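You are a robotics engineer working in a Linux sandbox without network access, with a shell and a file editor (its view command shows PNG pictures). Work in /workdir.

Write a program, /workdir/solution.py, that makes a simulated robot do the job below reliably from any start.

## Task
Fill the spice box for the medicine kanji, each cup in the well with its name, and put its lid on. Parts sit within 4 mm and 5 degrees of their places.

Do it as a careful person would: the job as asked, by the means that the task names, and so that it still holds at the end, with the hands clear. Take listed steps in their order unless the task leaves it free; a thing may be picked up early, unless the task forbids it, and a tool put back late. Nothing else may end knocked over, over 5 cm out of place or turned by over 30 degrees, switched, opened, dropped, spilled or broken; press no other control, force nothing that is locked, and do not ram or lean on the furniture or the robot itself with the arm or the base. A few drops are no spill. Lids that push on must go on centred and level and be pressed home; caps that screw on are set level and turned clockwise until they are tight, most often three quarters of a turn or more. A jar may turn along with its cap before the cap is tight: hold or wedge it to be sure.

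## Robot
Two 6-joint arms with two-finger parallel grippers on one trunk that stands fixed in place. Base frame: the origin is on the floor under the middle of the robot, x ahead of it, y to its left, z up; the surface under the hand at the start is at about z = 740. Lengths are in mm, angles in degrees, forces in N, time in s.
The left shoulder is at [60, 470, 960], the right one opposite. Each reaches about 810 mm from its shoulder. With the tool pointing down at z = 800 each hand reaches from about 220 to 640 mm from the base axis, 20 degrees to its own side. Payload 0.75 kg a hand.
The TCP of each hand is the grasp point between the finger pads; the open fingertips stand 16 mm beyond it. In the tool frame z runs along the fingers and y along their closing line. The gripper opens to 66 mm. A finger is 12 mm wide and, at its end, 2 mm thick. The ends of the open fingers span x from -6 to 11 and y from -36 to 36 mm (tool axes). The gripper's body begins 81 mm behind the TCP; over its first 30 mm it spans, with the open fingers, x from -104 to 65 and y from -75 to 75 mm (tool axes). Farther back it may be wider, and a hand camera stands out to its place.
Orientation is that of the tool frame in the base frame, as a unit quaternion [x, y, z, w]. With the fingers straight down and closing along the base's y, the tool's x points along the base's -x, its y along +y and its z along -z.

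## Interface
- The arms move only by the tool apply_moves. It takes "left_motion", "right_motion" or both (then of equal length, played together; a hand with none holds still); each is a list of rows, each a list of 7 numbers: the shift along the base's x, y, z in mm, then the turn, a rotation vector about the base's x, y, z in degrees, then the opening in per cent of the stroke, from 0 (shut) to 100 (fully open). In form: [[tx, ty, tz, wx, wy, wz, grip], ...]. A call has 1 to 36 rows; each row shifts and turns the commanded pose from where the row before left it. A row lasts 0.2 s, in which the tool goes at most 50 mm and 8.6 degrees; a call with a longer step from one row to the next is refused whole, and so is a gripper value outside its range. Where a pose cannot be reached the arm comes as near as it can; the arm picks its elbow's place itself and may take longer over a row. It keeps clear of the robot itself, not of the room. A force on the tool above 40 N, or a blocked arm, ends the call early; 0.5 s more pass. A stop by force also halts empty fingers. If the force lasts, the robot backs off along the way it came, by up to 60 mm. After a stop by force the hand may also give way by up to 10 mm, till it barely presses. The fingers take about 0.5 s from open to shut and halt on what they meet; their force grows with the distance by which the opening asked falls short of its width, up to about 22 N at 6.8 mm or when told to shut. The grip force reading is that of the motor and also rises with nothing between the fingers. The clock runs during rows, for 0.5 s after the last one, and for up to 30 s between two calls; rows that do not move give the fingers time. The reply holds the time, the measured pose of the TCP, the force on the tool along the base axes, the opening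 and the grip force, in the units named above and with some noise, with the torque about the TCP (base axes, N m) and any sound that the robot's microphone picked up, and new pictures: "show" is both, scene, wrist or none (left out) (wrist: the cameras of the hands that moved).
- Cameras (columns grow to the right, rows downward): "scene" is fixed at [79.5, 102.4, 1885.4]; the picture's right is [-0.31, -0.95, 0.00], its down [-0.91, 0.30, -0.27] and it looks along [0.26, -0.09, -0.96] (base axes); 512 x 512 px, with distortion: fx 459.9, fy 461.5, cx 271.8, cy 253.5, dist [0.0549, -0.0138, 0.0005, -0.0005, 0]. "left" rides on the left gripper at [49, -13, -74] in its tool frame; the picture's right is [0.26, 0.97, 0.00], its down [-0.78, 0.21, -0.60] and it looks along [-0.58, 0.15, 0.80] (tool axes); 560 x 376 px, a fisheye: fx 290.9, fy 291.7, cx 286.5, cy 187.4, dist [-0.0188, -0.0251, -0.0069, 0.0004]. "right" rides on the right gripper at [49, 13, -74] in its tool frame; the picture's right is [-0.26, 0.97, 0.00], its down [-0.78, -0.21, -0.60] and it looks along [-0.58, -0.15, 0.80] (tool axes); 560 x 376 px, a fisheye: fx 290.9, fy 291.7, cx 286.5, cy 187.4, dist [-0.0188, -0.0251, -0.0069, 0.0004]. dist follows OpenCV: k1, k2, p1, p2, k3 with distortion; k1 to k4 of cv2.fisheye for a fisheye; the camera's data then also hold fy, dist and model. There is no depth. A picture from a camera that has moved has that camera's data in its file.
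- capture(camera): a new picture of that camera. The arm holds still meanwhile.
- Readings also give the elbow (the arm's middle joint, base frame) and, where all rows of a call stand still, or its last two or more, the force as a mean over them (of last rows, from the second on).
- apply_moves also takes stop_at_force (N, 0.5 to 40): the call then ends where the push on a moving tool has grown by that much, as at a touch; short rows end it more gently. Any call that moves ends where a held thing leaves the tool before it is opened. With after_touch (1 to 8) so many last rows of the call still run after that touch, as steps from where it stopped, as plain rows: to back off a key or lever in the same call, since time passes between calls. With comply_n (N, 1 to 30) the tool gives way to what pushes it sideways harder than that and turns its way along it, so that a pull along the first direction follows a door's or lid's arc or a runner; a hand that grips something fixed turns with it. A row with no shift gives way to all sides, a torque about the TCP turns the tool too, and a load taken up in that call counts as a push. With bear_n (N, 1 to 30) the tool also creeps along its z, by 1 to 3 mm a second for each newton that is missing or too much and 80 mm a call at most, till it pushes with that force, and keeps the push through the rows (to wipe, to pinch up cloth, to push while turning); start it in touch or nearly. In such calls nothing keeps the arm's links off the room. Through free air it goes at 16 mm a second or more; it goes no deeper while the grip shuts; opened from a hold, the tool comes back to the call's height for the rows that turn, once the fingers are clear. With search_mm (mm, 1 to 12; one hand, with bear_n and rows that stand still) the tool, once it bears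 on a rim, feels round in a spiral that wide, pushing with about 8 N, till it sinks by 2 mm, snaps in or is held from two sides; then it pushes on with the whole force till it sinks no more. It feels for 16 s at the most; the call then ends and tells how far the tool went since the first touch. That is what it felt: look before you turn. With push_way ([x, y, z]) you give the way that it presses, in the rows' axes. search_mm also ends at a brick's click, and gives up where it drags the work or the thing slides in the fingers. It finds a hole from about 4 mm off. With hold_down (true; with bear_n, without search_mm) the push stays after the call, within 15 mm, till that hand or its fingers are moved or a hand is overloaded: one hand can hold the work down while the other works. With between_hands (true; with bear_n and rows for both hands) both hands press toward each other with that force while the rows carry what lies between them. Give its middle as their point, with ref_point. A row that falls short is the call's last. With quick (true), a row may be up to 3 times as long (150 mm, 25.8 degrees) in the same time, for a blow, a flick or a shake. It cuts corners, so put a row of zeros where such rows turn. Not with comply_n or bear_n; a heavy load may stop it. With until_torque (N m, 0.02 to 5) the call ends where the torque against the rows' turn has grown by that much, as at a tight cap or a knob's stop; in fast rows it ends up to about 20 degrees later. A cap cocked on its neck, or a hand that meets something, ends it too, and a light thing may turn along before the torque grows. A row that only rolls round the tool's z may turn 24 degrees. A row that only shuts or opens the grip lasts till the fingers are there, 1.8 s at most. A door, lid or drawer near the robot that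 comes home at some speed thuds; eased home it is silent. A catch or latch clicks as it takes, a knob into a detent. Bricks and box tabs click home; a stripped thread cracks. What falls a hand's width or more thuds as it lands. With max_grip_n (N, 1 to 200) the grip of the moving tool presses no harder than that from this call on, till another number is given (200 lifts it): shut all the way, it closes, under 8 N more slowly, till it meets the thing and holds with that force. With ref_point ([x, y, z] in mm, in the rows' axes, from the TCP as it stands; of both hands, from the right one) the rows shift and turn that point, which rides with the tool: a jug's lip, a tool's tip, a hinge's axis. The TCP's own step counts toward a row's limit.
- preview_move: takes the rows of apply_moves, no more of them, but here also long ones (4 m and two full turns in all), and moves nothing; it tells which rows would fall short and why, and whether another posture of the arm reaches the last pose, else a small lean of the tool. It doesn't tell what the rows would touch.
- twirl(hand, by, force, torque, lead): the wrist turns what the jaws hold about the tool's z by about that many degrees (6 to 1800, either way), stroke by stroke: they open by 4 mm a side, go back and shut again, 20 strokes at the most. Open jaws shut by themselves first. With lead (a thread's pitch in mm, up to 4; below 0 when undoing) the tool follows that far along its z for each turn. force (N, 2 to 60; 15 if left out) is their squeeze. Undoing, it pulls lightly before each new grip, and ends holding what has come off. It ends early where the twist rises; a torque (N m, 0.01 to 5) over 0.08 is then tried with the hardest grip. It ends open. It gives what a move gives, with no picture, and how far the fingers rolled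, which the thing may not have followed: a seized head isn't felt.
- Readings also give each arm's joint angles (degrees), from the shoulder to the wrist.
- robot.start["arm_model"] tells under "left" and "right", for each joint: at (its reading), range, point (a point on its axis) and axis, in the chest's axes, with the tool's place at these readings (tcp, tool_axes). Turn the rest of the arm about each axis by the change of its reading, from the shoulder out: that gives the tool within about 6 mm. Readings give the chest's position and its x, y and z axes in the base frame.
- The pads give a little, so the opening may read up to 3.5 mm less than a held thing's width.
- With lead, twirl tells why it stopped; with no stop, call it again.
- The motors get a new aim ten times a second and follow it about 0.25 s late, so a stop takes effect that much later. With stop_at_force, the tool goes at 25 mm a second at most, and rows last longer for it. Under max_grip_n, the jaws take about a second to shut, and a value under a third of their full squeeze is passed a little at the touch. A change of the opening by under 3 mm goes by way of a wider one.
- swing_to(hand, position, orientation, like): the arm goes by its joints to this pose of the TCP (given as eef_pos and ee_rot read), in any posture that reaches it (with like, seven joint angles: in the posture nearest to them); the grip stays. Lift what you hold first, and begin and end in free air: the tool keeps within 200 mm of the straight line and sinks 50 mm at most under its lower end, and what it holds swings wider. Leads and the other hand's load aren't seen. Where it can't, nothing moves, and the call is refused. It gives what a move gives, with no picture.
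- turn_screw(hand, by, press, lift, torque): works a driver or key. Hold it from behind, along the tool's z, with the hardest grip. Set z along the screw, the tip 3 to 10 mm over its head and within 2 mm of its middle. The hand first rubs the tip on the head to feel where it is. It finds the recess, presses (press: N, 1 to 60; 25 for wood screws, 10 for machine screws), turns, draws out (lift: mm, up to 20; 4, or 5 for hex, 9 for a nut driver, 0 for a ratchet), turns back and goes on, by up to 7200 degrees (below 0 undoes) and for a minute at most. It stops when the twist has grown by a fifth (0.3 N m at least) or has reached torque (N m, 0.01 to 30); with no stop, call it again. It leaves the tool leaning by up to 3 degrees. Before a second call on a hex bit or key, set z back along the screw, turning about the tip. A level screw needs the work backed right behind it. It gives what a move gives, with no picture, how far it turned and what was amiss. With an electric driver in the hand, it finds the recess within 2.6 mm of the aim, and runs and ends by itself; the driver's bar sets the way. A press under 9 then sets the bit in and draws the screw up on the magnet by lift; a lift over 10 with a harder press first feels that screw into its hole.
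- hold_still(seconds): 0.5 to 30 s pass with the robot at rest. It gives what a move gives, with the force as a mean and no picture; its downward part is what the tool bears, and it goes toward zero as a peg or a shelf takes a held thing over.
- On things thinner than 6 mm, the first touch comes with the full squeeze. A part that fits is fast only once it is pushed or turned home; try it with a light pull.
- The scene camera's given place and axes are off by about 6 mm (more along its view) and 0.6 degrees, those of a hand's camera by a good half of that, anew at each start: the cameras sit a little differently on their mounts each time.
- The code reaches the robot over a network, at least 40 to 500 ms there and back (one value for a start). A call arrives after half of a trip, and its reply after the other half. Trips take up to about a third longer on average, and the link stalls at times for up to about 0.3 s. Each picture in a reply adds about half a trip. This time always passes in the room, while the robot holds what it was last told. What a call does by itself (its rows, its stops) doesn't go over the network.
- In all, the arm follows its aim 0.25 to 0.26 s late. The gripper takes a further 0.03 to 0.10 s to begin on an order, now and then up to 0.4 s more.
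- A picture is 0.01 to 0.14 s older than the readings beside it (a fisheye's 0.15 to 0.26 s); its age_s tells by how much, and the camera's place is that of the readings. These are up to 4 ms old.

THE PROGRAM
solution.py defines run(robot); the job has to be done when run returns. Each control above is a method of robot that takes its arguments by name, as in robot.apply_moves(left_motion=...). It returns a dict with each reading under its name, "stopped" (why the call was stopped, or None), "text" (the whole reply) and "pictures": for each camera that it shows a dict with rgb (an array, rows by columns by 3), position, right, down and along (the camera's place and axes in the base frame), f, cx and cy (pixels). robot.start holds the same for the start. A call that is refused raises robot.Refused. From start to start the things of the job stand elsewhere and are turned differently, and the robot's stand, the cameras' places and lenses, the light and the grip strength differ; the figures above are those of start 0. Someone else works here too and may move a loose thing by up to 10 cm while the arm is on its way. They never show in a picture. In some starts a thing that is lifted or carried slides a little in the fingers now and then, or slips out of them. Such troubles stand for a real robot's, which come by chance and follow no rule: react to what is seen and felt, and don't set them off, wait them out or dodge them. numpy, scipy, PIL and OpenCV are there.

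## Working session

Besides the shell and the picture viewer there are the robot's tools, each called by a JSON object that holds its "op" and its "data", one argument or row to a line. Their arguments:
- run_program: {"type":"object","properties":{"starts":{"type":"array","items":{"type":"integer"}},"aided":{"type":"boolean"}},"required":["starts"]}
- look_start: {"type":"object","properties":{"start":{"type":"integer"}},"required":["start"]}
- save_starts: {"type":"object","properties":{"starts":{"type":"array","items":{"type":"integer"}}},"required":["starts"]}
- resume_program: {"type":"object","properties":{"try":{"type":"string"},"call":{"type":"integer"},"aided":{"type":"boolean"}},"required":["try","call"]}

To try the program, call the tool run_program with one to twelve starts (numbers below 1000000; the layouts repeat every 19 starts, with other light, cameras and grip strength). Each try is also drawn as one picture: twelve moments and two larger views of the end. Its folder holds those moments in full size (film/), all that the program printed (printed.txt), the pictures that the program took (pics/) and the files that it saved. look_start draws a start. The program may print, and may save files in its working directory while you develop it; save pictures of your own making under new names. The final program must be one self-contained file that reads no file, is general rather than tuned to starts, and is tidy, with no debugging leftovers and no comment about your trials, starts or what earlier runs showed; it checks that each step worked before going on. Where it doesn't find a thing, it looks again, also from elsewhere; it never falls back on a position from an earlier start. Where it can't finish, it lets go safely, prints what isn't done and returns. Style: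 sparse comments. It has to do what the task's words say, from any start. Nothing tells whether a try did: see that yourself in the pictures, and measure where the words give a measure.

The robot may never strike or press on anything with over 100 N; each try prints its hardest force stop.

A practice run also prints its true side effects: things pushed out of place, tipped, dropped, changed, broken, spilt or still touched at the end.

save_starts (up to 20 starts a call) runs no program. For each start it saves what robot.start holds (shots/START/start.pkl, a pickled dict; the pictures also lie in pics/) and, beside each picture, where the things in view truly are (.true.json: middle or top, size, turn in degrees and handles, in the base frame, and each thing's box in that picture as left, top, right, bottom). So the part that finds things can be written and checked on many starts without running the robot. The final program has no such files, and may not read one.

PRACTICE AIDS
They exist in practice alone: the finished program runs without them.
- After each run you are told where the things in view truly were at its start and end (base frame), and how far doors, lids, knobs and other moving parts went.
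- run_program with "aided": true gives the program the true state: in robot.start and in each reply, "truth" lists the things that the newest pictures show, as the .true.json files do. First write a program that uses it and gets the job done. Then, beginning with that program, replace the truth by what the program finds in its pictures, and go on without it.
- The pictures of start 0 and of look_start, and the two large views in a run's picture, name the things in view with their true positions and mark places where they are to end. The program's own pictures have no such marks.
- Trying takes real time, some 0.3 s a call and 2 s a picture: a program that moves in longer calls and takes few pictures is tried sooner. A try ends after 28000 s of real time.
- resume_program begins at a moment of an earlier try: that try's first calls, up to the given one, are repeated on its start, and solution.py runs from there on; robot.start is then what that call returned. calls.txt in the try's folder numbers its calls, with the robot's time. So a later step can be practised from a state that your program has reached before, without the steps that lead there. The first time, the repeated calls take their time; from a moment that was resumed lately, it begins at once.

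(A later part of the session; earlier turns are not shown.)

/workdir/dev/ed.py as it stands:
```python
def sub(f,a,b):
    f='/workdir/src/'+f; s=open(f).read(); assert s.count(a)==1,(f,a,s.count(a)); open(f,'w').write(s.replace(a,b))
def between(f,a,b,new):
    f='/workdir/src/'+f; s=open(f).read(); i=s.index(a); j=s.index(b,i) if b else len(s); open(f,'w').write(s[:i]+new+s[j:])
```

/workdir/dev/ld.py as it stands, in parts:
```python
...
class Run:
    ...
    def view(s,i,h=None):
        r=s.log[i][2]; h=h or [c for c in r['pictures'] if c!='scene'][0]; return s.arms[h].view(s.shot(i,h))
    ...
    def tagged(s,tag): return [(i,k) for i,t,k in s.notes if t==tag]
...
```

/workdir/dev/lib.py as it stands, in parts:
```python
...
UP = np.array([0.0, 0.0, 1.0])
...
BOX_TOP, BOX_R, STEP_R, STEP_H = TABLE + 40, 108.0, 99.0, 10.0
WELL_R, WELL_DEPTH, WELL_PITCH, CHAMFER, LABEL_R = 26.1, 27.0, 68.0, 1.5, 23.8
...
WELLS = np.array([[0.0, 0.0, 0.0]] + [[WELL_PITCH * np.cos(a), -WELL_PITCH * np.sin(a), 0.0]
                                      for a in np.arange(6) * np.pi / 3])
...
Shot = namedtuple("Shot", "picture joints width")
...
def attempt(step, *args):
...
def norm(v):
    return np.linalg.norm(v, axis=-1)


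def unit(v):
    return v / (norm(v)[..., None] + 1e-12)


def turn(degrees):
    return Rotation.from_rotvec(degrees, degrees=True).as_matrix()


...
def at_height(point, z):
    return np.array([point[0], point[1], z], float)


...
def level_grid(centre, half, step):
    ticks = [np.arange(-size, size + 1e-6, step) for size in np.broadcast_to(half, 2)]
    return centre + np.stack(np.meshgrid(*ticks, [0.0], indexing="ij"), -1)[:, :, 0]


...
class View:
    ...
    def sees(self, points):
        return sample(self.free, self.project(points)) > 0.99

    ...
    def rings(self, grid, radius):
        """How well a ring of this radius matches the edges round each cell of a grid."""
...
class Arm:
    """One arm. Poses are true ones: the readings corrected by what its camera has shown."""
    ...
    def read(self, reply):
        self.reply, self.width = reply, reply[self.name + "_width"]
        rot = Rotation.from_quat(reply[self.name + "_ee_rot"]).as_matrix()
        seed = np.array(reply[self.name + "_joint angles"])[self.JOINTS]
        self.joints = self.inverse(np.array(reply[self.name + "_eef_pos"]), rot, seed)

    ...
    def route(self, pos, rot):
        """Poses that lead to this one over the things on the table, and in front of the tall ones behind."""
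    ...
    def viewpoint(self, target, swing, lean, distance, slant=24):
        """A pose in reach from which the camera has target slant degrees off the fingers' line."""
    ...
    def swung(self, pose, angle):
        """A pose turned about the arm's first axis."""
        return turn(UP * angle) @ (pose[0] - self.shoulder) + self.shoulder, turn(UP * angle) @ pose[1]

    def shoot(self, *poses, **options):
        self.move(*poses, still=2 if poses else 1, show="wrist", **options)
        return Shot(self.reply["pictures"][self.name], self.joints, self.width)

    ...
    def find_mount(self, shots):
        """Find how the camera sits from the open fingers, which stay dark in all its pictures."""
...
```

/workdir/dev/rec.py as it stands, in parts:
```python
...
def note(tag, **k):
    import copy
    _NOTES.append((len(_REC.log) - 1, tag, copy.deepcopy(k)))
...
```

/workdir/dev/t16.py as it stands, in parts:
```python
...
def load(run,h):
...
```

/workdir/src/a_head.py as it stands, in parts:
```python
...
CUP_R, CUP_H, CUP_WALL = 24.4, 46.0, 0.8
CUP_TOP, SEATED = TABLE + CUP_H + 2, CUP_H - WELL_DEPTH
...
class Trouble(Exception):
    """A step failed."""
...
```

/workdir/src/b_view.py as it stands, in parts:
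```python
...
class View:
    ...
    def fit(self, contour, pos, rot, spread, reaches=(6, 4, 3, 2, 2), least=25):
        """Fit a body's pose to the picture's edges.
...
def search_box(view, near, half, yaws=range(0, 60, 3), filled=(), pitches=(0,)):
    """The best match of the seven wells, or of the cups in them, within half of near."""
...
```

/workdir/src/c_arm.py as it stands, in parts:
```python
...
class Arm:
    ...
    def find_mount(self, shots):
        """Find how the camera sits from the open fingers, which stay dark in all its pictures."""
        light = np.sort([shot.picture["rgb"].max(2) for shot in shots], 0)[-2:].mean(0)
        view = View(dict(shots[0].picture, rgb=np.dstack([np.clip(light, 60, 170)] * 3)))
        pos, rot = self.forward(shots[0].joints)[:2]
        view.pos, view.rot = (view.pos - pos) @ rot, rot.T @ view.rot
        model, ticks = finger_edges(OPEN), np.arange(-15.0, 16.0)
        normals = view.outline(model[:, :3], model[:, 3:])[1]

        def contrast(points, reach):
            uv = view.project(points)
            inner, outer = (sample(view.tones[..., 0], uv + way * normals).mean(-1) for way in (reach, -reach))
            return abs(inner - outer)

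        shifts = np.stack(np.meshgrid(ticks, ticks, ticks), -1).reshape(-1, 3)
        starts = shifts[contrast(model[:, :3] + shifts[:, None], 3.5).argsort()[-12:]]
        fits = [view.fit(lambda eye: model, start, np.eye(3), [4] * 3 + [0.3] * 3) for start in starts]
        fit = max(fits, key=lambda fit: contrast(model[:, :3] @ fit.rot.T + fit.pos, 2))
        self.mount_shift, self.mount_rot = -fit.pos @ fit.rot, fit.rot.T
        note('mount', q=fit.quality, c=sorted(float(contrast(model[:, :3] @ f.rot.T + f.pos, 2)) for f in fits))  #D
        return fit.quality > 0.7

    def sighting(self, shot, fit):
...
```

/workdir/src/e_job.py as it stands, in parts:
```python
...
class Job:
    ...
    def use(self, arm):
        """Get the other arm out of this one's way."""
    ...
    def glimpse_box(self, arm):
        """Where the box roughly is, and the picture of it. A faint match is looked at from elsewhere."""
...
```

View /workdir/v/a.png

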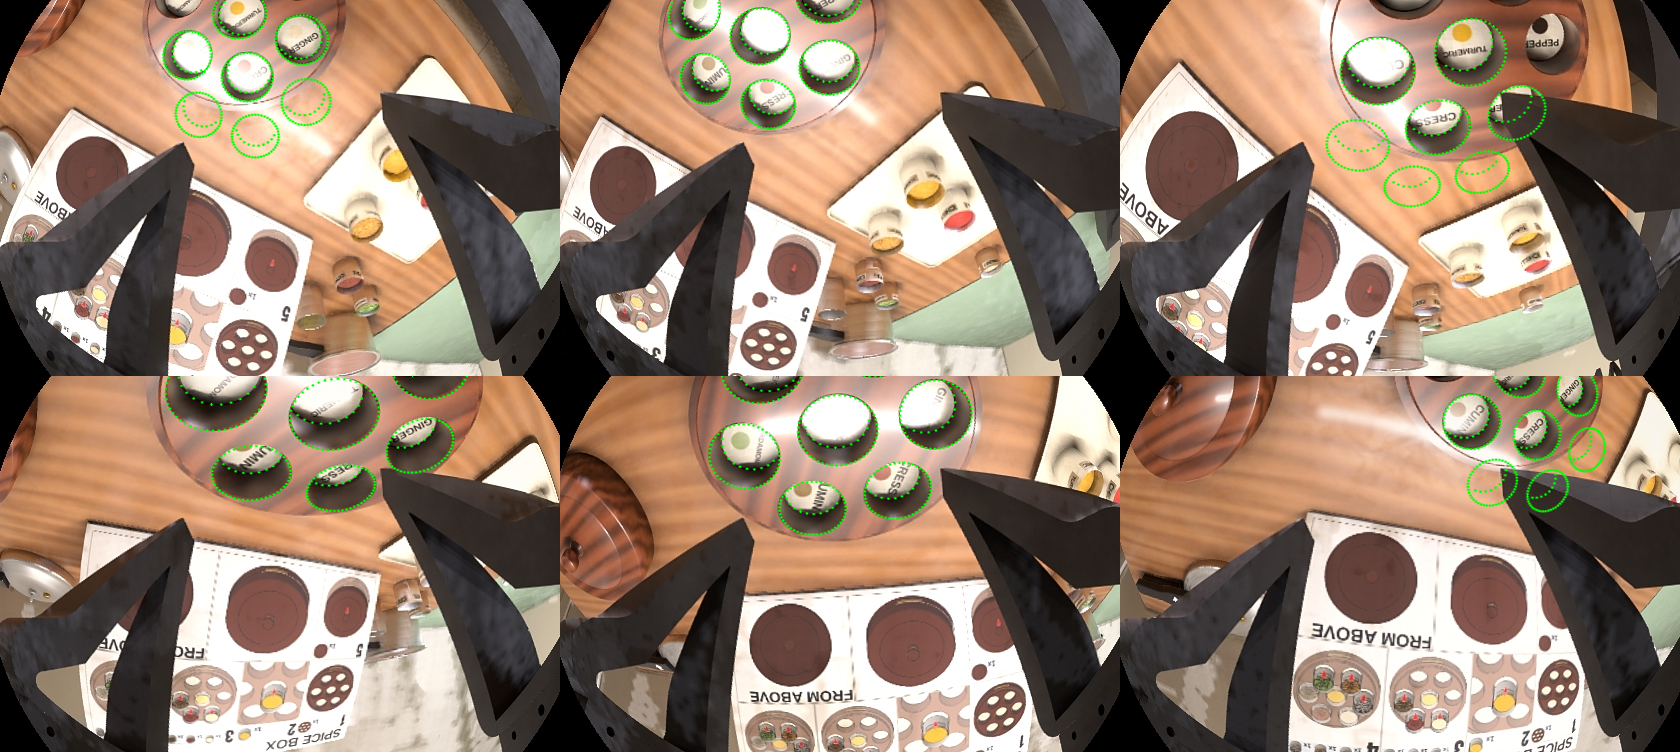

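```bash
cd /workdir; sed -n 45,130p src/e_job.py; grep -n "def search_box" -A22 src/b_view.py; ls runs/*/log.pkl | wc -l; nproc; free -g | head -2; du -sh runs
```

```text
        self.put_back = None
        attempt(arm.set_grip, OPEN)
        attempt(arm.move, (at_height(arm.pos, max(arm.pos[2], CLEAR)), arm.rot))

    # The box, and the arms' calibration on it

    def well(self, index):
        return self.box + self.box_rot @ WELLS[index]

    def glimpse_box(self, arm):
        """Where the box roughly is, and the picture of it. A faint match is looked at from elsewhere."""
        best, aim, picture = 0.28, self.box, None
        for swing in (0, 0, -22, 22):
            shot = arm.shoot(*arm.route(*arm.swung(arm.viewpoint(aim, 0, -5, 320), swing)))
            score, pos, _ = search_box(arm.view(shot), self.box, 200, pitches=(-4, -2, 0, 2, 4))
            note('glimpse', arm=arm.name, score=score, pos=pos)  #D
            if score > best:
                best, aim, picture = score, at_height(pos, BOX_TOP), shot
            if best > 0.45:
                break
        if not picture:
            raise Trouble("the box was not found")
        return aim, picture

    def study_box(self, arm):
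        """Calibrate an arm on several pictures of the box. Returns the box's pose and the pictures."""
        self.use(arm)
        arm.offsets = np.zeros(6)
        near, first = self.glimpse_box(arm)
        middle, shots, sightings = arm.viewpoint(near, 0, 5, 270, 17), [first], []
        for pose in (arm.swung(middle, 12), arm.viewpoint(near, 30, 5, 230), arm.viewpoint(near, 0, 25, 210),
                     arm.viewpoint(near, -30, 10, 230), arm.swung(middle, -12)):
            shots.append(arm.shoot(*arm.route(*pose)))
            note('cal', arm=arm.name)  #D
        if not arm.find_mount(shots):
            raise Trouble(f"the {arm.name} fingers were not made out")
        for shot in shots:
            view = arm.view(shot)
            _, pos, rot = search_box(view, near, 30, pitches=(0,) if sightings else (-4, -2, 0, 2, 4))
            fit = view.fit(box_edges, pos, rot, [15] * 3 + [6] * 3, (10, 8, 6, 4, 3, 2, 2), 100)
            print('cal', arm.name, round(fit.quality, 2), fit.pos)  #D
            if fit.quality > 0.6:
                sightings.append(arm.sighting(shot, fit))
                near, facing, worst = arm.calibrate(sightings)
        if len(sightings) < 5 or worst > 5:
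            raise Trouble(f"the {arm.name} camera's pictures of the box do not agree")
        print('cal', arm.offsets, worst, arm.mount_shift)  #D
        return near, facing, shots

    def set_up(self):
        """Calibrate both arms, bring them into one frame, and read which well is which."""
        self.box, rot, right_shots = self.study_box(self.right)
        seen, _, left_shots = self.study_box(self.left)
        sweeps = np.radians([np.cross(UP, self.box - self.right.shoulder), -np.cross(UP, seen - self.left.shoulder)])
        angles = np.linalg.solve(sweeps[:, :2].T, (seen - self.box)[:2])
        if norm(angles) > 4:
            self.use(self.right)
            if norm(self.glimpse_box(self.right)[0] - self.box) > 15:
                raise Trouble("the box was moved meanwhile")
        for arm, angle in zip((self.right, self.left), angles):
            arm.offsets[0] += angle * arm.axes[0, 2]
        self.box, rot = self.right.swung((self.box, rot), angles[0])
        matches = np.zeros(6)
        for arm, shots in ((self.right, right_shots), (self.left, left_shots)):
            fits = [(view, view.fit(box_edges, self.box, rot, [5] * 3 + [2] * 3, least=100))
                    for view in map(arm.view, shots)]
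            fits = [(view, fit) for view, fit in fits if fit.quality > 0.6]
            if not fits:
                raise Trouble("the box was moved meanwhile")
            arm.cast = colour_cast(fits)
            for view, fit in fits:
                matches += [label_match(view, fit.pos, fit.rot @ turn(UP * 60 * k)) for k in range(6)]
        self.table_views = [self.right.view(shot) for shot in right_shots]
        if np.diff(np.sort(matches))[-1] < 5:
            raise Trouble("the wells' labels were not made out")
        self.box_rot, self.box_seen = rot @ turn(UP * 60 * matches.argmax()), True
        print('box', self.box, heading(self.box_rot[:, 0]), angles, matches, 100 * self.left.cast, 100 * self.right.cast)  #D
        for arm in self.arms: note('calibrated', arm=arm.name, offsets=arm.offsets, mount_shift=arm.mount_shift, mount_rot=arm.mount_rot, cast=arm.cast, box=self.box, yaw=heading(self.box_rot[:, 0]))  #D

    def track_box(self, view, half=0):
        """Correct the box's pose; where it is not as expected, search within half of there."""
        def fit_from(pos, rot, spread):
            return view.fit(lambda eye: box_edges(eye, self.filled), pos, rot, spread, (10, 7, 5, 3, 2, 2), 60)

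        fit = fit_from(at_height(self.box, BOX_TOP), level(self.box_rot), [3, 3, 2.5, 0.5, 0.5, 0.7])
        if half and fit.quality < 0.6:
210:def search_box(view, near, half, yaws=range(0, 60, 3), filled=(), pitches=(0,)):
211-    """The best match of the seven wells, or of the cups in them, within half of near."""
212-    step, best = 1.5, (-1.0, None, None)
213-    for pitch in pitches:
214-        nod = turn(pitch * unit(np.cross(near - view.pos, UP)))
215-        grid = (level_grid(at_height(near, BOX_TOP), half + BOX_R, step) - view.pos) @ nod.T + view.pos
216-        mouths = cv2.dilate(view.rings(grid, WELL_R), np.ones((3, 3)))
217-        rims = cv2.dilate(view.rings(grid + SEATED * UP, CUP_R), np.ones((3, 3))) if filled else None
218-        for yaw in yaws:
219-            cells = WELLS @ turn(UP * yaw).T / step
220-            score = sum(cv2.warpAffine(rims if i in filled else mouths, np.float32([[1, 0, -col], [0, 1, -row]]),
221-                                       mouths.shape) for i, (row, col, _) in enumerate(cells)) / len(WELLS)
222-            cell = np.unravel_index(score.argmax(), score.shape)
223-            if score[cell] > best[0]:
224-                best = score[cell], grid[cell], nod @ turn(UP * yaw)
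225-    return best
226-
227-
228-def label_pixels(view, pos, rot, centre, radii):
229-    """What shows of some circles on a well's label."""
230-    eye, well = (view.pos - pos) @ rot, WELLS[norm(WELLS - centre).argmin()]
231-    points = np.vstack([circle(centre, radius, 16)[:, :3] for radius in radii])
232-    crossing = points + (eye - points) * WELL_DEPTH / (eye[2] + WELL_DEPTH)
86
2
               total        used        free      shared  buff/cache   available
Mem:               3           0           3           0           0           3
7.4G	runs
```

```bash
cd /workdir; cat > dev/u80.py <<'E'
from ld import *
import glob,gc
out=[]; seen=set()
for d in sorted(glob.glob('runs/*/log.pkl'),reverse=True):
    d=d[:-8]; st=d.split('start')[1]
    if st in seen: continue
    try: R=Run(d)
    except Exception as e: print(d,e); continue
    g=R.tagged('glimpse')
    if not g: continue
    box=R.cal['right']['box'] if R.cal else (np.array([368.,-186,780]) if st=='114' else None)
    if box is None: continue
    seen.add(st)
    for i,k in g:
        h=k['arm']; a=Arm(types.SimpleNamespace(start=R.log[0][2]),h); a.read(R.log[i][2])
        out.append((st,h,R.log[i][2]['pictures'][h],a.joints,a.width,box,k['score'],k['pos'],{x:y for x,y in R.log[0][2].items() if x not in('pictures','truth')}))
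    del R; gc.collect()
pickle.dump(out,open('dev/glimpses.pkl','wb')); print(len(out),len(seen))
for o in out: print(o[0],o[1][0],round(float(o[6]),2),o[5][:2].round(),(o[7]-o[5])[:2].round(),end=' | ')
E
time python3 dev/u80.py
```

```text
147 72
114 r 0.49 [ 368. -186.] [52. 18.] | 131 r 0.62 [478.  -8.] [-8. -3.] | 131 l 0.63 [478.  -8.] [-10. -19.] | 112 r 0.64 [481.  -8.] [-11.  -2.] | 112 l 0.61 [481.  -8.] [-16. -16.] | 109 r 0.57 [470. -61.] [-15. -10.] | 109 l 0.75 [470. -61.] [-14.   8.] | 77 r 0.71 [426. -85.] [  6. -17.] | 77 l 0.67 [426. -85.] [-13.  10.] | 63 r 0.53 [432.  -8.] [-20.  -6.] | 63 l 0.68 [432.  -8.] [1. 1.] | 67 r 0.69 [477. -62.] [8. 8.] | 67 l 0.67 [477. -62.] [0. 1.] | 66 r 0.75 [ 420. -101.] [7. 9.] | 66 l 0.7 [ 420. -101.] [ 1. -6.] | 65 r 0.7 [ 426. -171.] [6. 9.] | 65 l 0.58 [ 426. -171.] [-10. -21.] | 64 r 0.63 [ 476. -154.] [-14.   6.] | 64 l 0.71 [ 476. -154.] [ 4. 11.] | 62 r 0.63 [470. -40.] [1. 2.] | 62 l 0.66 [470. -40.] [-3. 14.] | 61 r 0.67 [394. -64.] [-1.  3.] | 61 l 0.69 [394. -64.] [-1. -6.] | 60 r 0.66 [420. -56.] [-5.  1.] | 60 l 0.7 [420. -56.] [  2. -12.] | 59 r 0.55 [450. -63.] [-8.  5.] | 59 l 0.7 [450. -63.] [-8.  1.] | 58 r 0.71 [429. -84.] [  6. -21.] | 58 l 0.65 [429. -84.] [-16.   9.] | 954 r 0.67 [392. -64.] [-1.  6.] | 954 l 0.72 [392. -64.] [ 5. -5.] | 953 r 0.65 [421. -58.] [-1.  1.] | 953 l 0.71 [421. -58.] [-1. -7.] | 940 r 0.72 [ 421. -101.] [8. 5.] | 940 l 0.69 [ 421. -101.] [  2. -10.] | 920 r 0.69 [ 427. -172.] [5. 7.] | 920 l 0.59 [ 427. -172.] [ -8. -26.] | 905 r 0.38 [416.  27.] [-7. -9.] | 905 r 0.66 [416.  27.] [ -8. -12.] | 905 l 0.68 [416.  27.] [-12.  -2.] | 56 r 0.63 [471. -38.] [-11.  -3.] | 56 l 0.67 [471. -38.] [ 1. 15.] | 57 r 0.54 [ 373. -181.] [ -1. -22.] | 57 l 0.67 [ 373. -181.] [ -5.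 -15.] | 54 r 0.71 [ 432. -104.] [ 15. -13.] | 54 l 0.66 [ 432. -104.] [ -5. -11.] | 53 r 0.73 [ 419. -139.] [-10.   7.] | 53 l 0.68 [ 419. -139.] [-3.  6.] | 52 r 0.68 [470. -60.] [-22. -11.] | 52 l 0.72 [470. -60.] [-19.   8.] | 50 r 0.34 [416.  27.] [ -5. -18.] | 50 r 0.62 [416.  27.] [ -3. -18.] | 50 l 0.7 [416.  27.] [-12.  -6.] | 51 r 0.7 [ 413. -143.] [-25.  10.] | 51 l 0.67 [ 413. -143.] [0. 9.] | 49 r 0.61 [467. -62.] [-10.  -9.] | 49 l 0.66 [467. -62.] [-17.  -2.] | 48 r 0.57 [477. -62.] [12.  2.] | 48 l 0.69 [477. -62.] [-1.  3.] | 46 r 0.75 [ 425. -171.] [2. 3.] | 46 l 0.56 [ 425. -171.] [ -1. -30.] | 42 r 0.64 [393. -64.] [4. 9.] | 42 l 0.7 [393. -64.] [-2. -4.] | 45 r 0.62 [ 476. -154.] [-15.   2.] | 45 l 0.7 [ 476. -154.] [6. 2.] | 44 r 0.5 [432.  -8.] [-15.  -0.] | 44 l 0.69 [432.  -8.] [ 5. -1.] | 43 r 0.56 [471. -39.] [-3.  3.] | 43 l 0.68 [471. -39.] [3. 7.] | 39 r 0.68 [427. -84.] [  7. -17.] | 39 l 0.67 [427. -84.] [-20.   9.] | 27 r 0.63 [ 426. -172.] [3. 8.] | 27 l 0.61 [ 426. -172.] [-10. -23.] | 47 r 0.65 [ 420. -102.] [8. 7.] | 47 l 0.72 [ 420. -102.] [ 0. -1.] | 34 r 0.72 [ 420. -140.] [-15.   4.] | 34 l 0.68 [ 420. -140.] [-3.  5.] | 33 r 0.63 [469. -60.] [-18. -11.] | 33 l 0.72 [469. -60.] [-15.  13.] | 32 r 0.68 [ 412. -142.] [-22.   5.] | 32 l 0.67 [ 412. -142.] [-0.  6.] | 23 r 0.65 [392. -64.] [5. 4.] | 23 l 0.71 [392. -64.] [ 5. -7.] | 55 r 0.62 [478.  -8.] [-6. -5.] | 55 l 0.62 [478.  -8.] [-10. -22.] | 36 r 0.63 [479.  -9.] [-8. -6.] | 36 l 0.63 [479.  -9.] [-12. -18.] | 31 r 0.45 [416.  26.] [ -7. -13.] | 31 r 0.51 [416.  26.] [-7. -6.] | 31 l 0.68 [416.  26.] [ -7. -10.] | 30 r 0.68 [467. -62.] [-5. -8.] | 30 l 0.65 [467. -62.] [-5. -7.] | 29 r 0.74 [478. -61.] [3. 6.] | 29 l 0.67 [478. -61.] [5. 4.] | 28 r 0.74 [ 420. -101.] [13.  7.]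 | 28 l 0.67 [ 420. -101.] [-5. -3.] | 26 r 0.64 [ 476. -154.] [-11.   2.] | 26 l 0.72 [ 476. -154.] [10.  6.] | 25 r 0.51 [432.  -8.] [-18.   1.] | 25 l 0.65 [432.  -8.] [ 0. -1.] | 24 r 0.62 [471. -39.] [-3. -2.] | 24 l 0.69 [471. -39.] [6. 6.] | 22 r 0.65 [421. -57.] [-2.  1.] | 22 l 0.7 [421. -57.] [  3. -12.] | 21 r 0.67 [451. -64.] [-5.  6.] | 21 l 0.71 [451. -64.] [-2. -4.] | 20 r 0.74 [426. -84.] [  6. -20.] | 20 l 0.66 [426. -84.] [-13.  10.] | 19 r 0.54 [ 373. -181.] [ -2. -20.] | 19 l 0.68 [ 373. -181.] [-11. -13.] | 18 r 0.62 [472. -38.] [-13.  -6.] | 18 l 0.72 [472. -38.] [ 0. 21.] | 17 r 0.61 [479.  -8.] [-9.  0.] | 17 l 0.62 [479.  -8.] [-14. -18.] | 16 r 0.75 [ 432. -103.] [ 15. -12.] | 16 l 0.62 [ 432. -103.] [ -5. -10.] | 15 r 0.72 [ 420. -139.] [-8.  4.] | 15 l 0.68 [ 420. -139.] [-8.  8.] | 14 r 0.69 [470. -61.] [-19. -11.] | 14 l 0.73 [470. -61.] [-19.   8.] | 8 r 0.7 [ 427. -172.] [1. 7.] | 8 l 0.61 [ 427. -172.] [ -7. -21.] | 7 r 0.59 [ 475. -154.] [-12.   0.] | 7 l 0.7 [ 475. -154.] [11.  9.] | 3 r 0.65 [420. -57.] [-2. -1.] | 3 l 0.68 [420. -57.] [-3. -9.] | 13 r 0.71 [ 413. -142.] [-17.  12.] | 13 l 0.67 [ 413. -142.] [11.  4.] | 6 r 0.45 [432.  -8.] [-14.  -5.] | 6 r 0.56 [432.  -8.] [-15.   3.] | 6 l 0.69 [432.  -8.] [ 8. -4.] | 5 r 0.65 [470. -39.] [-1.  2.] | 5 l 0.69 [470. -39.] [8. 3.] | 4 r 0.68 [393. -63.] [4. 5.] | 4 l 0.7 [393. -63.] [ 2. -7.] | 2 r 0.6 [451. -64.] [-8.  6.] | 2 l 0.73 [451. -64.] [-6. -2.] | 11 r 0.65 [467. -62.] [-4. -4.] | 11 l 0.65 [467. -62.] [-14.  -6.] | 10 r 0.7 [479. -61.] [5. 6.] | 10 l 0.66 [479. -61.] [5. 0.] | 1 r 0.69 [427. -84.] [  6. -14.] | 1 l 0.67 [427. -84.] [-19.  14.] | 0 r 0.56 [ 372. -181.] [  1. -20.] | 0 l 0.66 [ 372. -181.] [ -5. -16.] | 9 r 0.72 [ 424. -101.] [9. 8.] | 9 l 0.69 [ 424. -101.]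 [-8. -6.] | 
real	0m19.876s
user	0m5.669s
sys	0m5.014s
```

```bash
cd /workdir; cat > dev/u81.py <<'E'
from ld import *
G=pickle.load(open('dev/glimpses.pkl','rb'))
def search(view, near, half, pen, yaws=range(0,60,3), pitches=(-4,-2,0,2,4)):
    step=1.5; best={p:(-1,None,None) for p in pen}
    for pitch in pitches:
        nod = turn(pitch * unit(np.cross(near - view.pos, UP)))
        grid = (level_grid(at_height(near, BOX_TOP), half + BOX_R, step) - view.pos) @ nod.T + view.pos
        m0 = cv2.dilate(view.rings(grid, WELL_R), np.ones((3, 3)))
        seen=cv2.blur(view.sees(grid).astype(np.float32),(35,35))
        for yaw in yaws:
            cells = WELLS @ turn(UP * yaw).T / step
            f=lambda m:sum(cv2.warpAffine(m, np.float32([[1, 0, -col], [0, 1, -row]]), m.shape) for i, (row, col, _) in enumerate(cells)) / 7
            a,b=f(m0),f(seen)
            for p in pen:
                score=a-p*b
                cell = np.unravel_index(score.argmax(), score.shape)
                if score[cell] > best[p][0]: best[p] = score[cell], grid[cell], a[cell], b[cell]
    return best
res=[]
for n,(st,h,pic,j,w,box,sc,pos,start) in enumerate(G):
    if n and n%3: continue
    a=Arm(types.SimpleNamespace(start=start),h)
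    for crop in (0,50,90):
        v=a.view(Shot(pic,j,w)); v.free[:crop]=0
        b=search(v,np.array([420,-80,780.]) if h=='right' else box,200,(0,0.25,0.35))
        res.append((st,h,crop,{p:(float(x[0]),float(norm((x[1]-box)[:2])),float(x[2]),float(x[3])) for p,x in b.items()}))
pickle.dump(res,open('dev/u81.pkl','wb'))
for crop in(0,50,90):
    for p in(0,.25,.35):
        r=np.array([x[3][p] for x in res if x[2]==crop]); ok=r[:,1]<38
        print(crop,p,'ok',ok.sum(),'of',len(r),'| ok score',np.percentile(r[ok,0],[0,10,50]),'seen',np.percentile(r[ok,3],[0,10,50]),'| wrong',[(round(x[0],2),round(x[1]),round(x[3],2)) for x in r[~ok].tolist()][:8])
print(res[0])
E
time python3 dev/u81.py
```

```text
0 0 ok 48 of 49 | ok score [0.45 0.56 0.67] seen [0.62 0.81 0.95] | wrong [(0.49, 55, 0.97)]
0 0.25 ok 49 of 49 | ok score [0.29 0.36 0.44] seen [0.6  0.78 0.94] | wrong []
0 0.35 ok 49 of 49 | ok score [0.22 0.27 0.34] seen [0.6  0.78 0.94] | wrong []
50 0 ok 46 of 49 | ok score [0.45 0.52 0.63] seen [0.62 0.76 0.9 ] | wrong [(0.28, 378, 1.0), (0.3, 56, 0.76), (0.3, 57, 0.76)]
50 0.25 ok 49 of 49 | ok score [0.15 0.31 0.4 ] seen [0.27 0.7  0.9 ] | wrong []
50 0.35 ok 49 of 49 | ok score [0.13 0.24 0.31] seen [0.27 0.7  0.9 ] | wrong []
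90 0 ok 44 of 49 | ok score [0.28 0.37 0.48] seen [0.37 0.54 0.71] | wrong [(0.28, 378, 1.0), (0.34, 79, 0.85), (0.26, 379, 1.0), (0.27, 378, 1.0), (0.34, 72, 0.84)]
90 0.25 ok 48 of 49 | ok score [0.04 0.21 0.29] seen [0.06 0.46 0.69] | wrong [(0.05, 302, 0.49)]
90 0.35 ok 49 of 49 | ok score [0.03 0.16 0.22] seen [0.02 0.42 0.69] | wrong []
('114', 'right', 0, {0: (0.4860190451145172, 55.14059160724553, 0.4860190451145172, 0.9731908440589905), 0.25: (0.32315975427627563, 24.441867333102593, 0.47201937437057495, 0.5954384207725525), 0.35: (0.2636159360408783, 24.441867333102593, 0.47201937437057495, 0.5954384207725525)})
real	4m38.426s
user	6m26.615s
sys	1m5.453s
```

```bash
cd /workdir; cat > dev/e1.py <<'E'
from ed import *
sub('b_view.py','''    """The best match of the seven wells, or of the cups in them, within half of near."""
''','''    """The best match of the seven wells, or of the cups in them, within half of near.

    A well that would be in view but does not show counts against a match.
    """
''')
sub('b_view.py','''        mouths = cv2.dilate(view.rings(grid, WELL_R), np.ones((3, 3)))
        rims = cv2.dilate(view.rings(grid + SEATED * UP, CUP_R), np.ones((3, 3))) if filled else None
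''','''        owed = 0.25 * cv2.blur(view.sees(grid).astype(np.float32), (35, 35))
        mouths = cv2.dilate(view.rings(grid, WELL_R), np.ones((3, 3))) - owed
        rims = cv2.dilate(view.rings(grid + SEATED * UP, CUP_R), np.ones((3, 3))) - owed if filled else None
''')
between('e_job.py','    def glimpse_box(self, arm):','        if not arm.find_mount(shots):','''    def glimpse_box(self, arm):
        """Where the box roughly is, and the picture of it. A faint match is looked at from elsewhere."""
        best, aim, picture = 0.1, self.box, None
        for swing in (0, 0, -22, 22):
            shot = arm.shoot(*arm.route(*arm.swung(arm.viewpoint(aim, self.skew, -5, 320), swing)))
            score, pos, _ = search_box(arm.view(shot), self.box, 200, pitches=(-4, -2, 0, 2, 4))
            note('glimpse', arm=arm.name, score=score, pos=pos)  #D
            print('cal glimpse', arm.name, round(float(score), 2), pos)  #D
            if score > best:
                best, aim, picture = score, at_height(pos, BOX_TOP), shot
            if best > 0.35:
                break
        if not picture:
            raise Trouble("the box was not found")
        return aim, picture

    def study_box(self, arm):
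        """Calibrate an arm on several pictures of the box. Returns the box's pose and the pictures."""
        self.use(arm)
        arm.offsets = np.zeros(6)
        near, first = self.glimpse_box(arm)
        middle, shots, sightings = arm.viewpoint(near, self.skew, 5, 270, 17), [first], []
        sides = [arm.viewpoint(near, self.skew + swing, lean, distance)
                 for swing, lean, distance in ((30, 5, 230), (0, 25, 210), (-30, 10, 230))]
        for pose in (arm.swung(middle, 12), *sides, arm.swung(middle, -12)):
            shots.append(arm.shoot(*arm.route(*pose)))
            note('cal', arm=arm.name)  #D
''')
sub('e_job.py','''        self.box, rot, right_shots = self.study_box(self.right)
''','''        self.skew = next(self.skews)
        self.box, rot, right_shots = self.study_box(self.right)
''')
E
python3 dev/e1.py; sed -n 1,20p src/e_job.py; sed -n 1,10p src/a_head.py; cat src/h_run.py
```

```text
# ---------------------------------------------------------------- the job

class Job:
    def __init__(self, robot):
        self.left, self.right = self.arms = Arm(robot, "left"), Arm(robot, "right")
        # Till the box has been seen, this is only where to look first.
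        self.box, self.box_rot = np.array([420.0, -80.0, BOX_TOP]), np.eye(3)
        self.box_seen, self.table_views, self.flat, self.front = False, [], None, 0.0
        self.cups, self.filled = {}, {}
        self.lid_home, self.covered = None, False
        self.active, self.put_back = self.right, None
        self.lost_at, self.empty_places, self.vain_searches = self.box, [], 0

    def use(self, arm):
        """Get the other arm out of this one's way."""
        for other in self.arms:
            if other is not arm and not other.parked:
                self.active = other
"""Fill the spice box: each cup into the well with its name, then the lid."""
from collections import namedtuple
from itertools import product

import cv2
import numpy as np
from scipy import ndimage
from scipy.optimize import least_squares, linear_sum_assignment
from scipy.spatial.transform import Rotation



def run(robot):
    np.set_printoptions(precision=1, suppress=True, linewidth=200)  #D
    job = Job(robot)
    try:
        job.persist(job.set_up, lambda: job.box_seen, 4, "the box was not made out")
        for index, name in enumerate(ORDER):
            job.persist(lambda: job.bring_cup(index), lambda: index in job.filled, 12,
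                        f"the {name} cup is not in its well")
        job.persist(job.cover, lambda: job.covered, 8, "the lid does not sit on the box")
        print("The box is filled and its lid is on.")
    except GiveUp as reason:
        left = [f"the {name} cup" for name in ORDER[len(job.filled):]] + ["the lid"]
        print(f"Stopped: {reason}. Not in place: {', '.join(left)}.")
    attempt(job.use, None)
```

```bash
cd /workdir; cat > dev/e1.py <<'E'
from ed import *
sub('e_job.py','''    def glimpse_box(self, arm):''','''    def glimpse_box(self, arm, skew=0):''')
sub('e_job.py','''arm.viewpoint(aim, self.skew, -5, 320)''','''arm.viewpoint(aim, skew, -5, 320)''')
sub('e_job.py','''    def study_box(self, arm):
        """Calibrate an arm on several pictures of the box. Returns the box's pose and the pictures."""
''','''    def study_box(self, arm, skew, tolerance):
        """Calibrate an arm on several pictures of the box. Returns the box's pose and the pictures."""
''')
sub('e_job.py','''self.glimpse_box(arm)
        middle, shots, sightings = arm.viewpoint(near, self.skew, 5, 270, 17), [first], []
        sides = [arm.viewpoint(near, self.skew + swing, lean, distance)''','''self.glimpse_box(arm, skew)
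        middle, shots, sightings = arm.viewpoint(near, skew, 5, 270, 17), [first], []
        sides = [arm.viewpoint(near, skew + swing, lean, distance)''')
sub('e_job.py','or worst > 5:','or worst > tolerance:')
sub('e_job.py','''        self.skew = next(self.skews)
        self.box, rot, right_shots = self.study_box(self.right)
        seen, _, left_shots = self.study_box(self.left)
''','''        study = next(self.studies)
        self.box, rot, right_shots = self.study_box(self.right, *study)
        seen, _, left_shots = self.study_box(self.left, *study)
''')
sub('e_job.py','''        self.box_seen, self.table_views, self.flat, self.front = False, [], None, 0.0
''','''        self.box_seen, self.table_views, self.flat, self.front = False, [], None, 0.0
        self.studies = iter(STUDIES)
''')
sub('e_job.py','''class Job:
''','''# Each new study of the box looks from other sides (degrees) and bears a little more misfit (sigmas).
STUDIES = (0, 5), (12, 6), (-12, 7), (6, 9)


class Job:
''')
sub('h_run.py','lambda: job.box_seen, 4,','lambda: job.box_seen, len(STUDIES),')
sub('b_view.py','XXXX','') if 0 else None
sub('c_arm.py','''        return fit.quality > 0.7
''','''        print('cal mount', self.name, round(fit.quality, 2))  #D
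        return fit.quality > 0.7
''')
E
python3 dev/e1.py; cat > dev/x13.py <<'E'

def run(robot):
    np.set_printoptions(precision=1, suppress=True, linewidth=200)
    job = Job(robot)
    for _ in STUDIES:
        print('ok' if attempt(job.set_up) else 'FAILED')
    print('done')
E
bash dev/mk.sh dev/x13.py
```

```text
(no output)
```

{"op": "run_program", "data": {
  "starts": [114,50,17],
  "aided": true
}}

```text
start 114: the program ran to its end; ended at 169 s after 57 calls; force stops 0; side effects: none; picture: runs/043_start114/film.png
truly, at the start (base frame, mm): spice box middle [368.0, -186.0, 760.0], turned -19.0 degrees; turmeric cup middle [397.0, 65.0, 767.0], turned -93.0 degrees; cumin cup middle [312.0, 235.0, 767.0], turned -100.0 degrees; cress cup middle [604.0, 178.0, 763.0], turned -104.0 degrees; ginger cup middle [439.0, 364.0, 763.0], turned -151.0 degrees; pepper cup middle [287.0, 365.0, 763.0], turned 148.0 degrees; fenugreek cup middle [496.0, 104.0, 767.0], turned 29.0 degrees; cardamom cup middle [645.0, 273.0, 763.0], turned 6.0 degrees; spice box lid middle [441.0, -502.0, 775.0], turned -70.0 degrees; mustard cup middle [312.0, 150.0, 767.0], turned -93.0 degrees; chilli cup middle [397.0, 150.0, 767.0], turned -100.0 degrees; cream tray middle [397.0, 150.0, 745.0], turned -90.0 degrees; leaflet middle [678.0, -128.0, 873.0], turned -89.0 degrees; paste cup middle [697.0, 165.0, 776.0], turned -90.0 degrees
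truly, at the end (base frame, mm): spice box middle [368.0, -186.0, 760.0], turned -19.0 degrees; turmeric cup middle [397.0, 65.0, 767.0], turned -93.0 degrees; cumin cup middle [312.0, 235.0, 767.0], turned -100.0 degrees; cress cup middle [604.0, 178.0, 763.0], turned -104.0 degrees; ginger cup middle [439.0, 364.0, 763.0], turned -151.0 degrees; pepper cup middle [287.0, 365.0, 763.0], turned 148.0 degrees; fenugreek cup middle [496.0, 104.0, 767.0], turned 29.0 degrees; cardamom cup middle [645.0, 273.0, 763.0], turned 6.0 degrees; spice box lid middle [441.0, -502.0, 775.0], turned -70.0 degrees; mustard cup middle [312.0, 150.0, 767.0], turned -93.0 degrees; chilli cup middle [397.0, 150.0, 767.0], turned -100.0 degrees; cream tray middle [397.0, 150.0, 745.0], turned -90.0 degrees
done

start 50: the program ran to its end; ended at 169 s after 57 calls; force stops 0; side effects: none; picture: runs/043_start50/film.png
truly, at the start (base frame, mm): spice box middle [411.0, 25.0, 760.0], turned -94.0 degrees; turmeric cup middle [592.0, 303.0, 763.0], turned -68.0 degrees; cumin cup middle [453.0, 522.0, 763.0], turned -147.0 degrees; cress cup middle [531.0, 508.0, 763.0], turned 178.0 degrees; ginger cup middle [305.0, 390.0, 767.0], turned -88.0 degrees; pepper cup middle [414.0, 215.0, 767.0], turned 112.0 degrees; fenugreek cup middle [583.0, 393.0, 763.0], turned -179.0 degrees; cardamom cup middle [487.0, 372.0, 767.0], turned 119.0 degrees; spice box lid middle [421.0, -286.0, 775.0], turned 77.0 degrees; mustard cup middle [312.0, 300.0, 767.0], turned -93.0 degrees; chilli cup middle [397.0, 300.0, 767.0], turned -100.0 degrees; cream tray middle [397.0, 300.0, 745.0], turned -90.0 degrees; leaflet middle [691.0, 30.0, 873.0], turned -90.0 degrees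; paste cup middle [697.0, 315.0, 776.0], turned -90.0 degrees
truly, at the end (base frame, mm): spice box middle [411.0, 25.0, 760.0], turned -94.0 degrees; turmeric cup middle [592.0, 303.0, 763.0], turned -68.0 degrees; cumin cup middle [453.0, 522.0, 763.0], turned -147.0 degrees; cress cup middle [531.0, 508.0, 763.0], turned 178.0 degrees; ginger cup middle [305.0, 390.0, 767.0], turned -88.0 degrees; pepper cup middle [414.0, 215.0, 767.0], turned 112.0 degrees; fenugreek cup middle [583.0, 393.0, 763.0], turned -179.0 degrees; cardamom cup middle [487.0, 372.0, 767.0], turned 119.0 degrees; spice box lid middle [421.0, -286.0, 775.0], turned 77.0 degrees; mustard cup middle [312.0, 300.0, 767.0], turned -93.0 degrees; chilli cup middle [397.0, 300.0, 767.0], turned -100.0 degrees; cream tray middle [397.0, 300.0, 745.0], turned -90.0 degrees; leaflet middle [691.0, 30.0, 873.0], turned -90.0 degrees
done

start 17: the program ran to its end; ended at 168 s after 56 calls; force stops 0; side effects: none; picture: runs/043_start17/film.png
truly, at the start (base frame, mm): spice box middle [478.0, -12.0, 760.0], turned -91.0 degrees; turmeric cup middle [447.0, 165.0, 767.0], turned -93.0 degrees; cumin cup middle [668.0, 215.0, 763.0], turned 66.0 degrees; cress cup middle [550.0, 243.0, 767.0], turned -166.0 degrees; ginger cup middle [364.0, 466.0, 763.0], turned -176.0 degrees; pepper cup middle [614.0, 415.0, 763.0], turned 168.0 degrees; fenugreek cup middle [532.0, 165.0, 767.0], turned -100.0 degrees; cardamom cup middle [506.0, 325.0, 767.0], turned 16.0 degrees; spice box lid middle [406.0, -275.0, 775.0], turned -99.0 degrees; mustard cup middle [362.0, 250.0, 767.0], turned -93.0 degrees; chilli cup middle [447.0, 250.0, 767.0], turned -100.0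 degrees; cream tray middle [447.0, 250.0, 745.0], turned -90.0 degrees; leaflet middle [734.0, -49.0, 873.0], turned -86.0 degrees
truly, at the end (base frame, mm): spice box middle [478.0, -12.0, 760.0], turned -91.0 degrees; turmeric cup middle [447.0, 165.0, 767.0], turned -93.0 degrees; cumin cup middle [668.0, 215.0, 763.0], turned 66.0 degrees; cress cup middle [550.0, 243.0, 767.0], turned -166.0 degrees; ginger cup middle [364.0, 466.0, 763.0], turned -176.0 degrees; pepper cup middle [614.0, 415.0, 763.0], turned 168.0 degrees; fenugreek cup middle [532.0, 165.0, 767.0], turned -100.0 degrees; cardamom cup middle [506.0, 325.0, 767.0], turned 16.0 degrees; spice box lid middle [406.0, -275.0, 775.0], turned -99.0 degrees; mustard cup middle [362.0, 250.0, 767.0], turned -93.0 degrees; chilli cup middle [447.0, 250.0, 767.0], turned -100.0 degrees; cream tray middle [447.0, 250.0, 745.0], turned -90.0 degrees; leaflet middle [734.0, -49.0, 873.0], turned -86.0 degrees
done
```

```bash
cd /workdir; for s in 114 50 17; do echo "== $s"; grep -v "^cal right\|^cal left" runs/043_start$s/out.txt | cut -c1-120 | sed 's/^cal //' | awk '{printf "%s | ", $0} /^ok|^FAILED/{print ""}' | sed -E 's/([0-9]\.[0-9]{2})[0-9]+/\1/g; s/ +/ /g'; grep "^cal right\|^cal left" runs/043_start$s/out.txt | awk '{printf "%s ", $3}'; echo; done
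```

```text
== 114
glimpse right 0.32 [ 364.9 -210.3 780.9] | glimpse right 0.49 [ 371.5 -214. 780. ] | mount right 0.99 | [-0. 0.1 0.4 2.2 -2.4 -5.1] 3.37 [-8.5 -0.6 5.3] | glimpse left 0.43 [ 358. -192.1 786.6] | mount left 0.99 | [ 0. 0.4 0.2 -2. 0.3 -2.7] 2.30 [-2.3 4.5 3.2] | box [ 372.4 -182.1 780. ] 101.39 [-0.2 0.1] [-16. 16.7 -33.5 -37. -16. -14.1] [106.9 100. 90.6] [107 | ok | 
glimpse right 0.5 [ 377.3 -204.6 773.8] | mount right 1.0 | [-0. -0.2 0.6 2.2 -2.2 -5.3] 2.65 [-8.9 -0.2 5.9] | glimpse left 0.45 [ 364.9 -193.5 780. ] | mount left 0.99 | [-0. 0.4 0.1 -2.1 0.2 -2.6] 1.92 [-1.9 4.5 3.3] | box [ 371.6 -182.8 780. ] 101.30 [-0.3 0. ] [-13.3 19.1 -34.7 -40.7 -18.9 -16.3] [106.9 100. 90.5] [106 | ok | 
glimpse right 0.52 [ 375.9 -206.8 776.8] | mount right 0.98 | [ 0. 0.1 0.3 2.3 -2.3 -5.4] 4.09 [-8.2 -0.3 5.5] | glimpse left 0.47 [ 366.1 -193. 787. ] | mount left 0.98 | [-0. 0.3 0.2 -2. 0.4 -2.7] 4.21 [-2. 4.1 3.5] | box [ 372.1 -181.4 780. ] 101.56 [-0.2 0.2] [-15.5 18.9 -34.2 -33.3 -15.4 -15.6] [107. 100. 90.4] [106 | ok | 
glimpse right 0.51 [ 377.2 -206.4 776.9] | mount right 1.0 | [-0. 0. 0.3 2.2 -2.3 -5.3] 2.77 [-8.9 -0.5 5.4] | glimpse left 0.44 [ 365.1 -194.6 780. ] | mount left 0.99 | [ 0. 0.4 0. -2.1 0.3 -2.3] 2.20 [-2.1 4.2 3.2] | box [ 373.1 -182.3 780. ] 101.38 [-0.3 0.2] [-14.8 16.8 -37.4 -40.5 -17. -15.9] [106.9 100. 90.5] [107 | ok | 
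done | 0.93 0.9 0.91 0.89 0.88 0.91 0.93 0.9 0.87 0.78 0.78 0.94 0.88 0.88 0.87 0.88 0.91 0.94 0.92 0.8 0.86 0.8 0.8 0.95 0.91 0.92 0.88 0.9 0.91 0.87 0.91 0.86 0.88 0.76 0.72 0.92 0.9 0.9 0.89 0.88 0.88 0.9 0.93 0.84 0.85 0.79 0.77 0.95 
== 50
glimpse right 0.18 [411. 8.6 774.1] | glimpse right 0.38 [413.5 8.9 774. ] | mount right 0.98 | [ 0. 0.1 0.4 -0.8 -2.3 -1.6] 2.63 [-2.1 6.8 -5.2] | glimpse left 0.47 [403.6 19.2 776.4] | mount left 1.0 | [ 0. 0.3 -0.2 -0.1 -0.4 4.5] 3.02 [0.4 2.5 1.4] | box [415.8 26.6 780. ] 26.17 [0.3 0.4] [ 12.9 -19.1 -18.9 -22.7 -22.3 -20.1] [105.7 100. 90.3] [104.5 100 | ok | 
glimpse right 0.44 [407.8 18.6 775.7] | mount right 0.99 | [ 0. 0.1 0.3 -0.9 -2.4 -1.3] 2.47 [-1.8 7. -5.2] | glimpse left 0.5 [406. 20.7 776.5] | mount left 1.0 | [ 0. 0.2 -0. -0. -0.4 4.4] 2.11 [-0. 2.4 1.9] | box [416.7 26.5 780. ] 25.91 [0.2 0.5] [ 9. -17.9 -19.5 -24.7 -25.5 -19.5] [105.4 100. 90.5] [102.1 10 | ok | 
glimpse right 0.38 [408.2 16.6 776.1] | mount right 0.99 | [ 0. 0.3 0.1 -0.8 -2.2 -1.7] 2.39 [-1.9 6.6 -5.3] | glimpse left 0.47 [404.5 22.1 776.4] | mount left 1.0 | [ 0. 0.4 -0.3 -0.1 -0.4 4.5] 1.98 [0.4 2.7 1.6] | box [417. 26.3 780. ] 26.06 [0.2 0.4] [ 13.8 -20. -22.3 -22. -23.9 -24.8] [105.9 100. 90.1] [104.5 100 | ok | 
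glimpse right 0.38 [407.9 17.2 775.9] | mount right 0.97 | [ 0. 0.2 0.2 -0.9 -2.4 -1.3] 3.06 [-1.9 6.8 -5.4] | glimpse left 0.49 [405.7 21.6 776.4] | mount left 1.0 | [ 0. 0.3 -0.2 -0.1 -0.4 4.4] 2.64 [0.1 2.4 1.6] | box [416.8 26.9 780. ] 25.94 [0.3 0.6] [ 11.6 -20.1 -22.4 -21.5 -25.3 -20.3] [105.5 100. 90.4] [103.8 100 | ok | 
done | 0.8 0.82 0.9 0.84 0.82 0.93 0.9 0.87 0.91 0.8 0.89 0.97 0.85 0.9 0.88 0.83 0.86 0.96 0.86 0.9 0.89 0.79 0.9 0.9 0.81 0.87 0.9 0.82 0.86 0.91 0.89 0.93 0.89 0.81 0.87 0.94 0.81 0.88 0.89 0.84 0.84 0.96 0.89 0.93 0.89 0.81 0.88 0.94 
== 17
glimpse right 0.39 [470. -8.1 786.4] | mount right 1.0 | [-0. 0.5 -0.6 0.5 -0.2 3.3] 1.77 [-3. -3. 9.6] | glimpse left 0.4 [464.3 -26.1 785. ] | mount left 1.0 | [ 0. 0.5 -0. -3.3 0.7 2.5] 3.10 [-1.8 1.2 2.3] | box [478.8 -8.5 780. ] 29.43 [ 0.1 -0.5] [ 11.2 -20.5 -23.1 -25.3 -25.3 -23.4] [105.1 100. 96.6] [106. | ok | 
glimpse right 0.48 [475.3 -12. 780. ] | mount right 1.0 | [ 0. 0.6 -0.8 0.5 -0.1 3.4] 2.20 [-2.6 -3.4 9.2] | glimpse left 0.38 [468. -28.1 780. ] | mount left 0.98 | [ 0. 0.5 -0.1 -3.1 0.9 2.8] 3.23 [-1.9 0.7 2.7] | box [478.7 -8. 780. ] 29.52 [ 0.2 -0.4] [ 14.1 -19. -25.2 -25. -31.2 -24.1] [105. 100. 96.6] [105.7 | ok | 
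glimpse right 0.39 [476.7 -11.5 780. ] | mount right 0.99 | [ 0. 0.6 -0.8 0.5 -0.1 3.2] 2.18 [-3.1 -3.2 9.8] | glimpse left 0.43 [465.9 -26.5 785.1] | mount left 0.99 | [ 0. 0.4 0.1 -3.2 0.6 2.6] 2.55 [-1.9 1.5 2.3] | box [479.7 -8.7 780. ] 29.46 [ 0. -0.4] [ 15. -20.8 -24.5 -26.9 -20.9 -23.4] [105.3 100. 96.5] [106.4 1 | ok | 
glimpse right 0.46 [476.2 -12.2 780. ] | mount right 0.99 | [ 0. 0.5 -0.6 0.4 -0.2 3.4] 1.67 [-2.9 -3.2 9.5] | glimpse left 0.39 [468. -29.3 780. ] | mount left 0.99 | [ 0. 0.4 -0. -3.1 0.7 2.5] 3.62 [-2.1 1.3 2.4] | box [479.5 -8.3 780. ] 29.49 [ 0.1 -0.3] [ 12.5 -20.3 -22.3 -26.1 -26.3 -23.5] [105.1 100. 96.7] [105.9 | ok | 
done | 0.87 0.87 0.91 0.86 0.86 0.93 0.9 0.92 0.87 0.81 0.85 0.94 0.9 0.9 0.91 0.86 0.86 0.92 0.87 0.91 0.87 0.8 0.86 0.94 0.81 0.87 0.91 0.88 0.88 0.92 0.92 0.89 0.9 0.82 0.87 0.92 0.89 0.89 0.92 0.82 0.88 0.94 0.88 0.89 0.88 0.79 0.87 0.93 
```

```bash
cd /workdir; python3 dev/final.py && cp v/final.py solution.py; md5sum solution.py; wc -l solution.py; cat dev/meas.py
```

```text
long []
unused {'_', 'run', '__init__'}
undefined set()
['print(trouble)', 'print("The box is filled and its lid is on.")', 'print(f"Stopped: {reason}. Not in place: {\', \'.join(left)}.")']
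f43f2fe7fcf75626abf9234d19ba6c68  solution.py
1488 solution.py
import sys,re,numpy as np
ORDER=["turmeric","ginger","cress","cumin","cardamom","fenugreek","pepper"]
for line in sys.stdin:
    p=line.split(); name=p[0]; v=np.array([float(x) if x!='-' else np.nan for x in p[1:]]); box,yaw,pts=v[:2],v[2],v[3:].reshape(-1,2)
    want=[box]+[box+68*np.array([np.cos(a),np.sin(a)]) for a in np.radians(yaw+120-60*np.arange(6))]+[box]
    print(name,np.round(np.linalg.norm(pts-want,axis=1),1))
```

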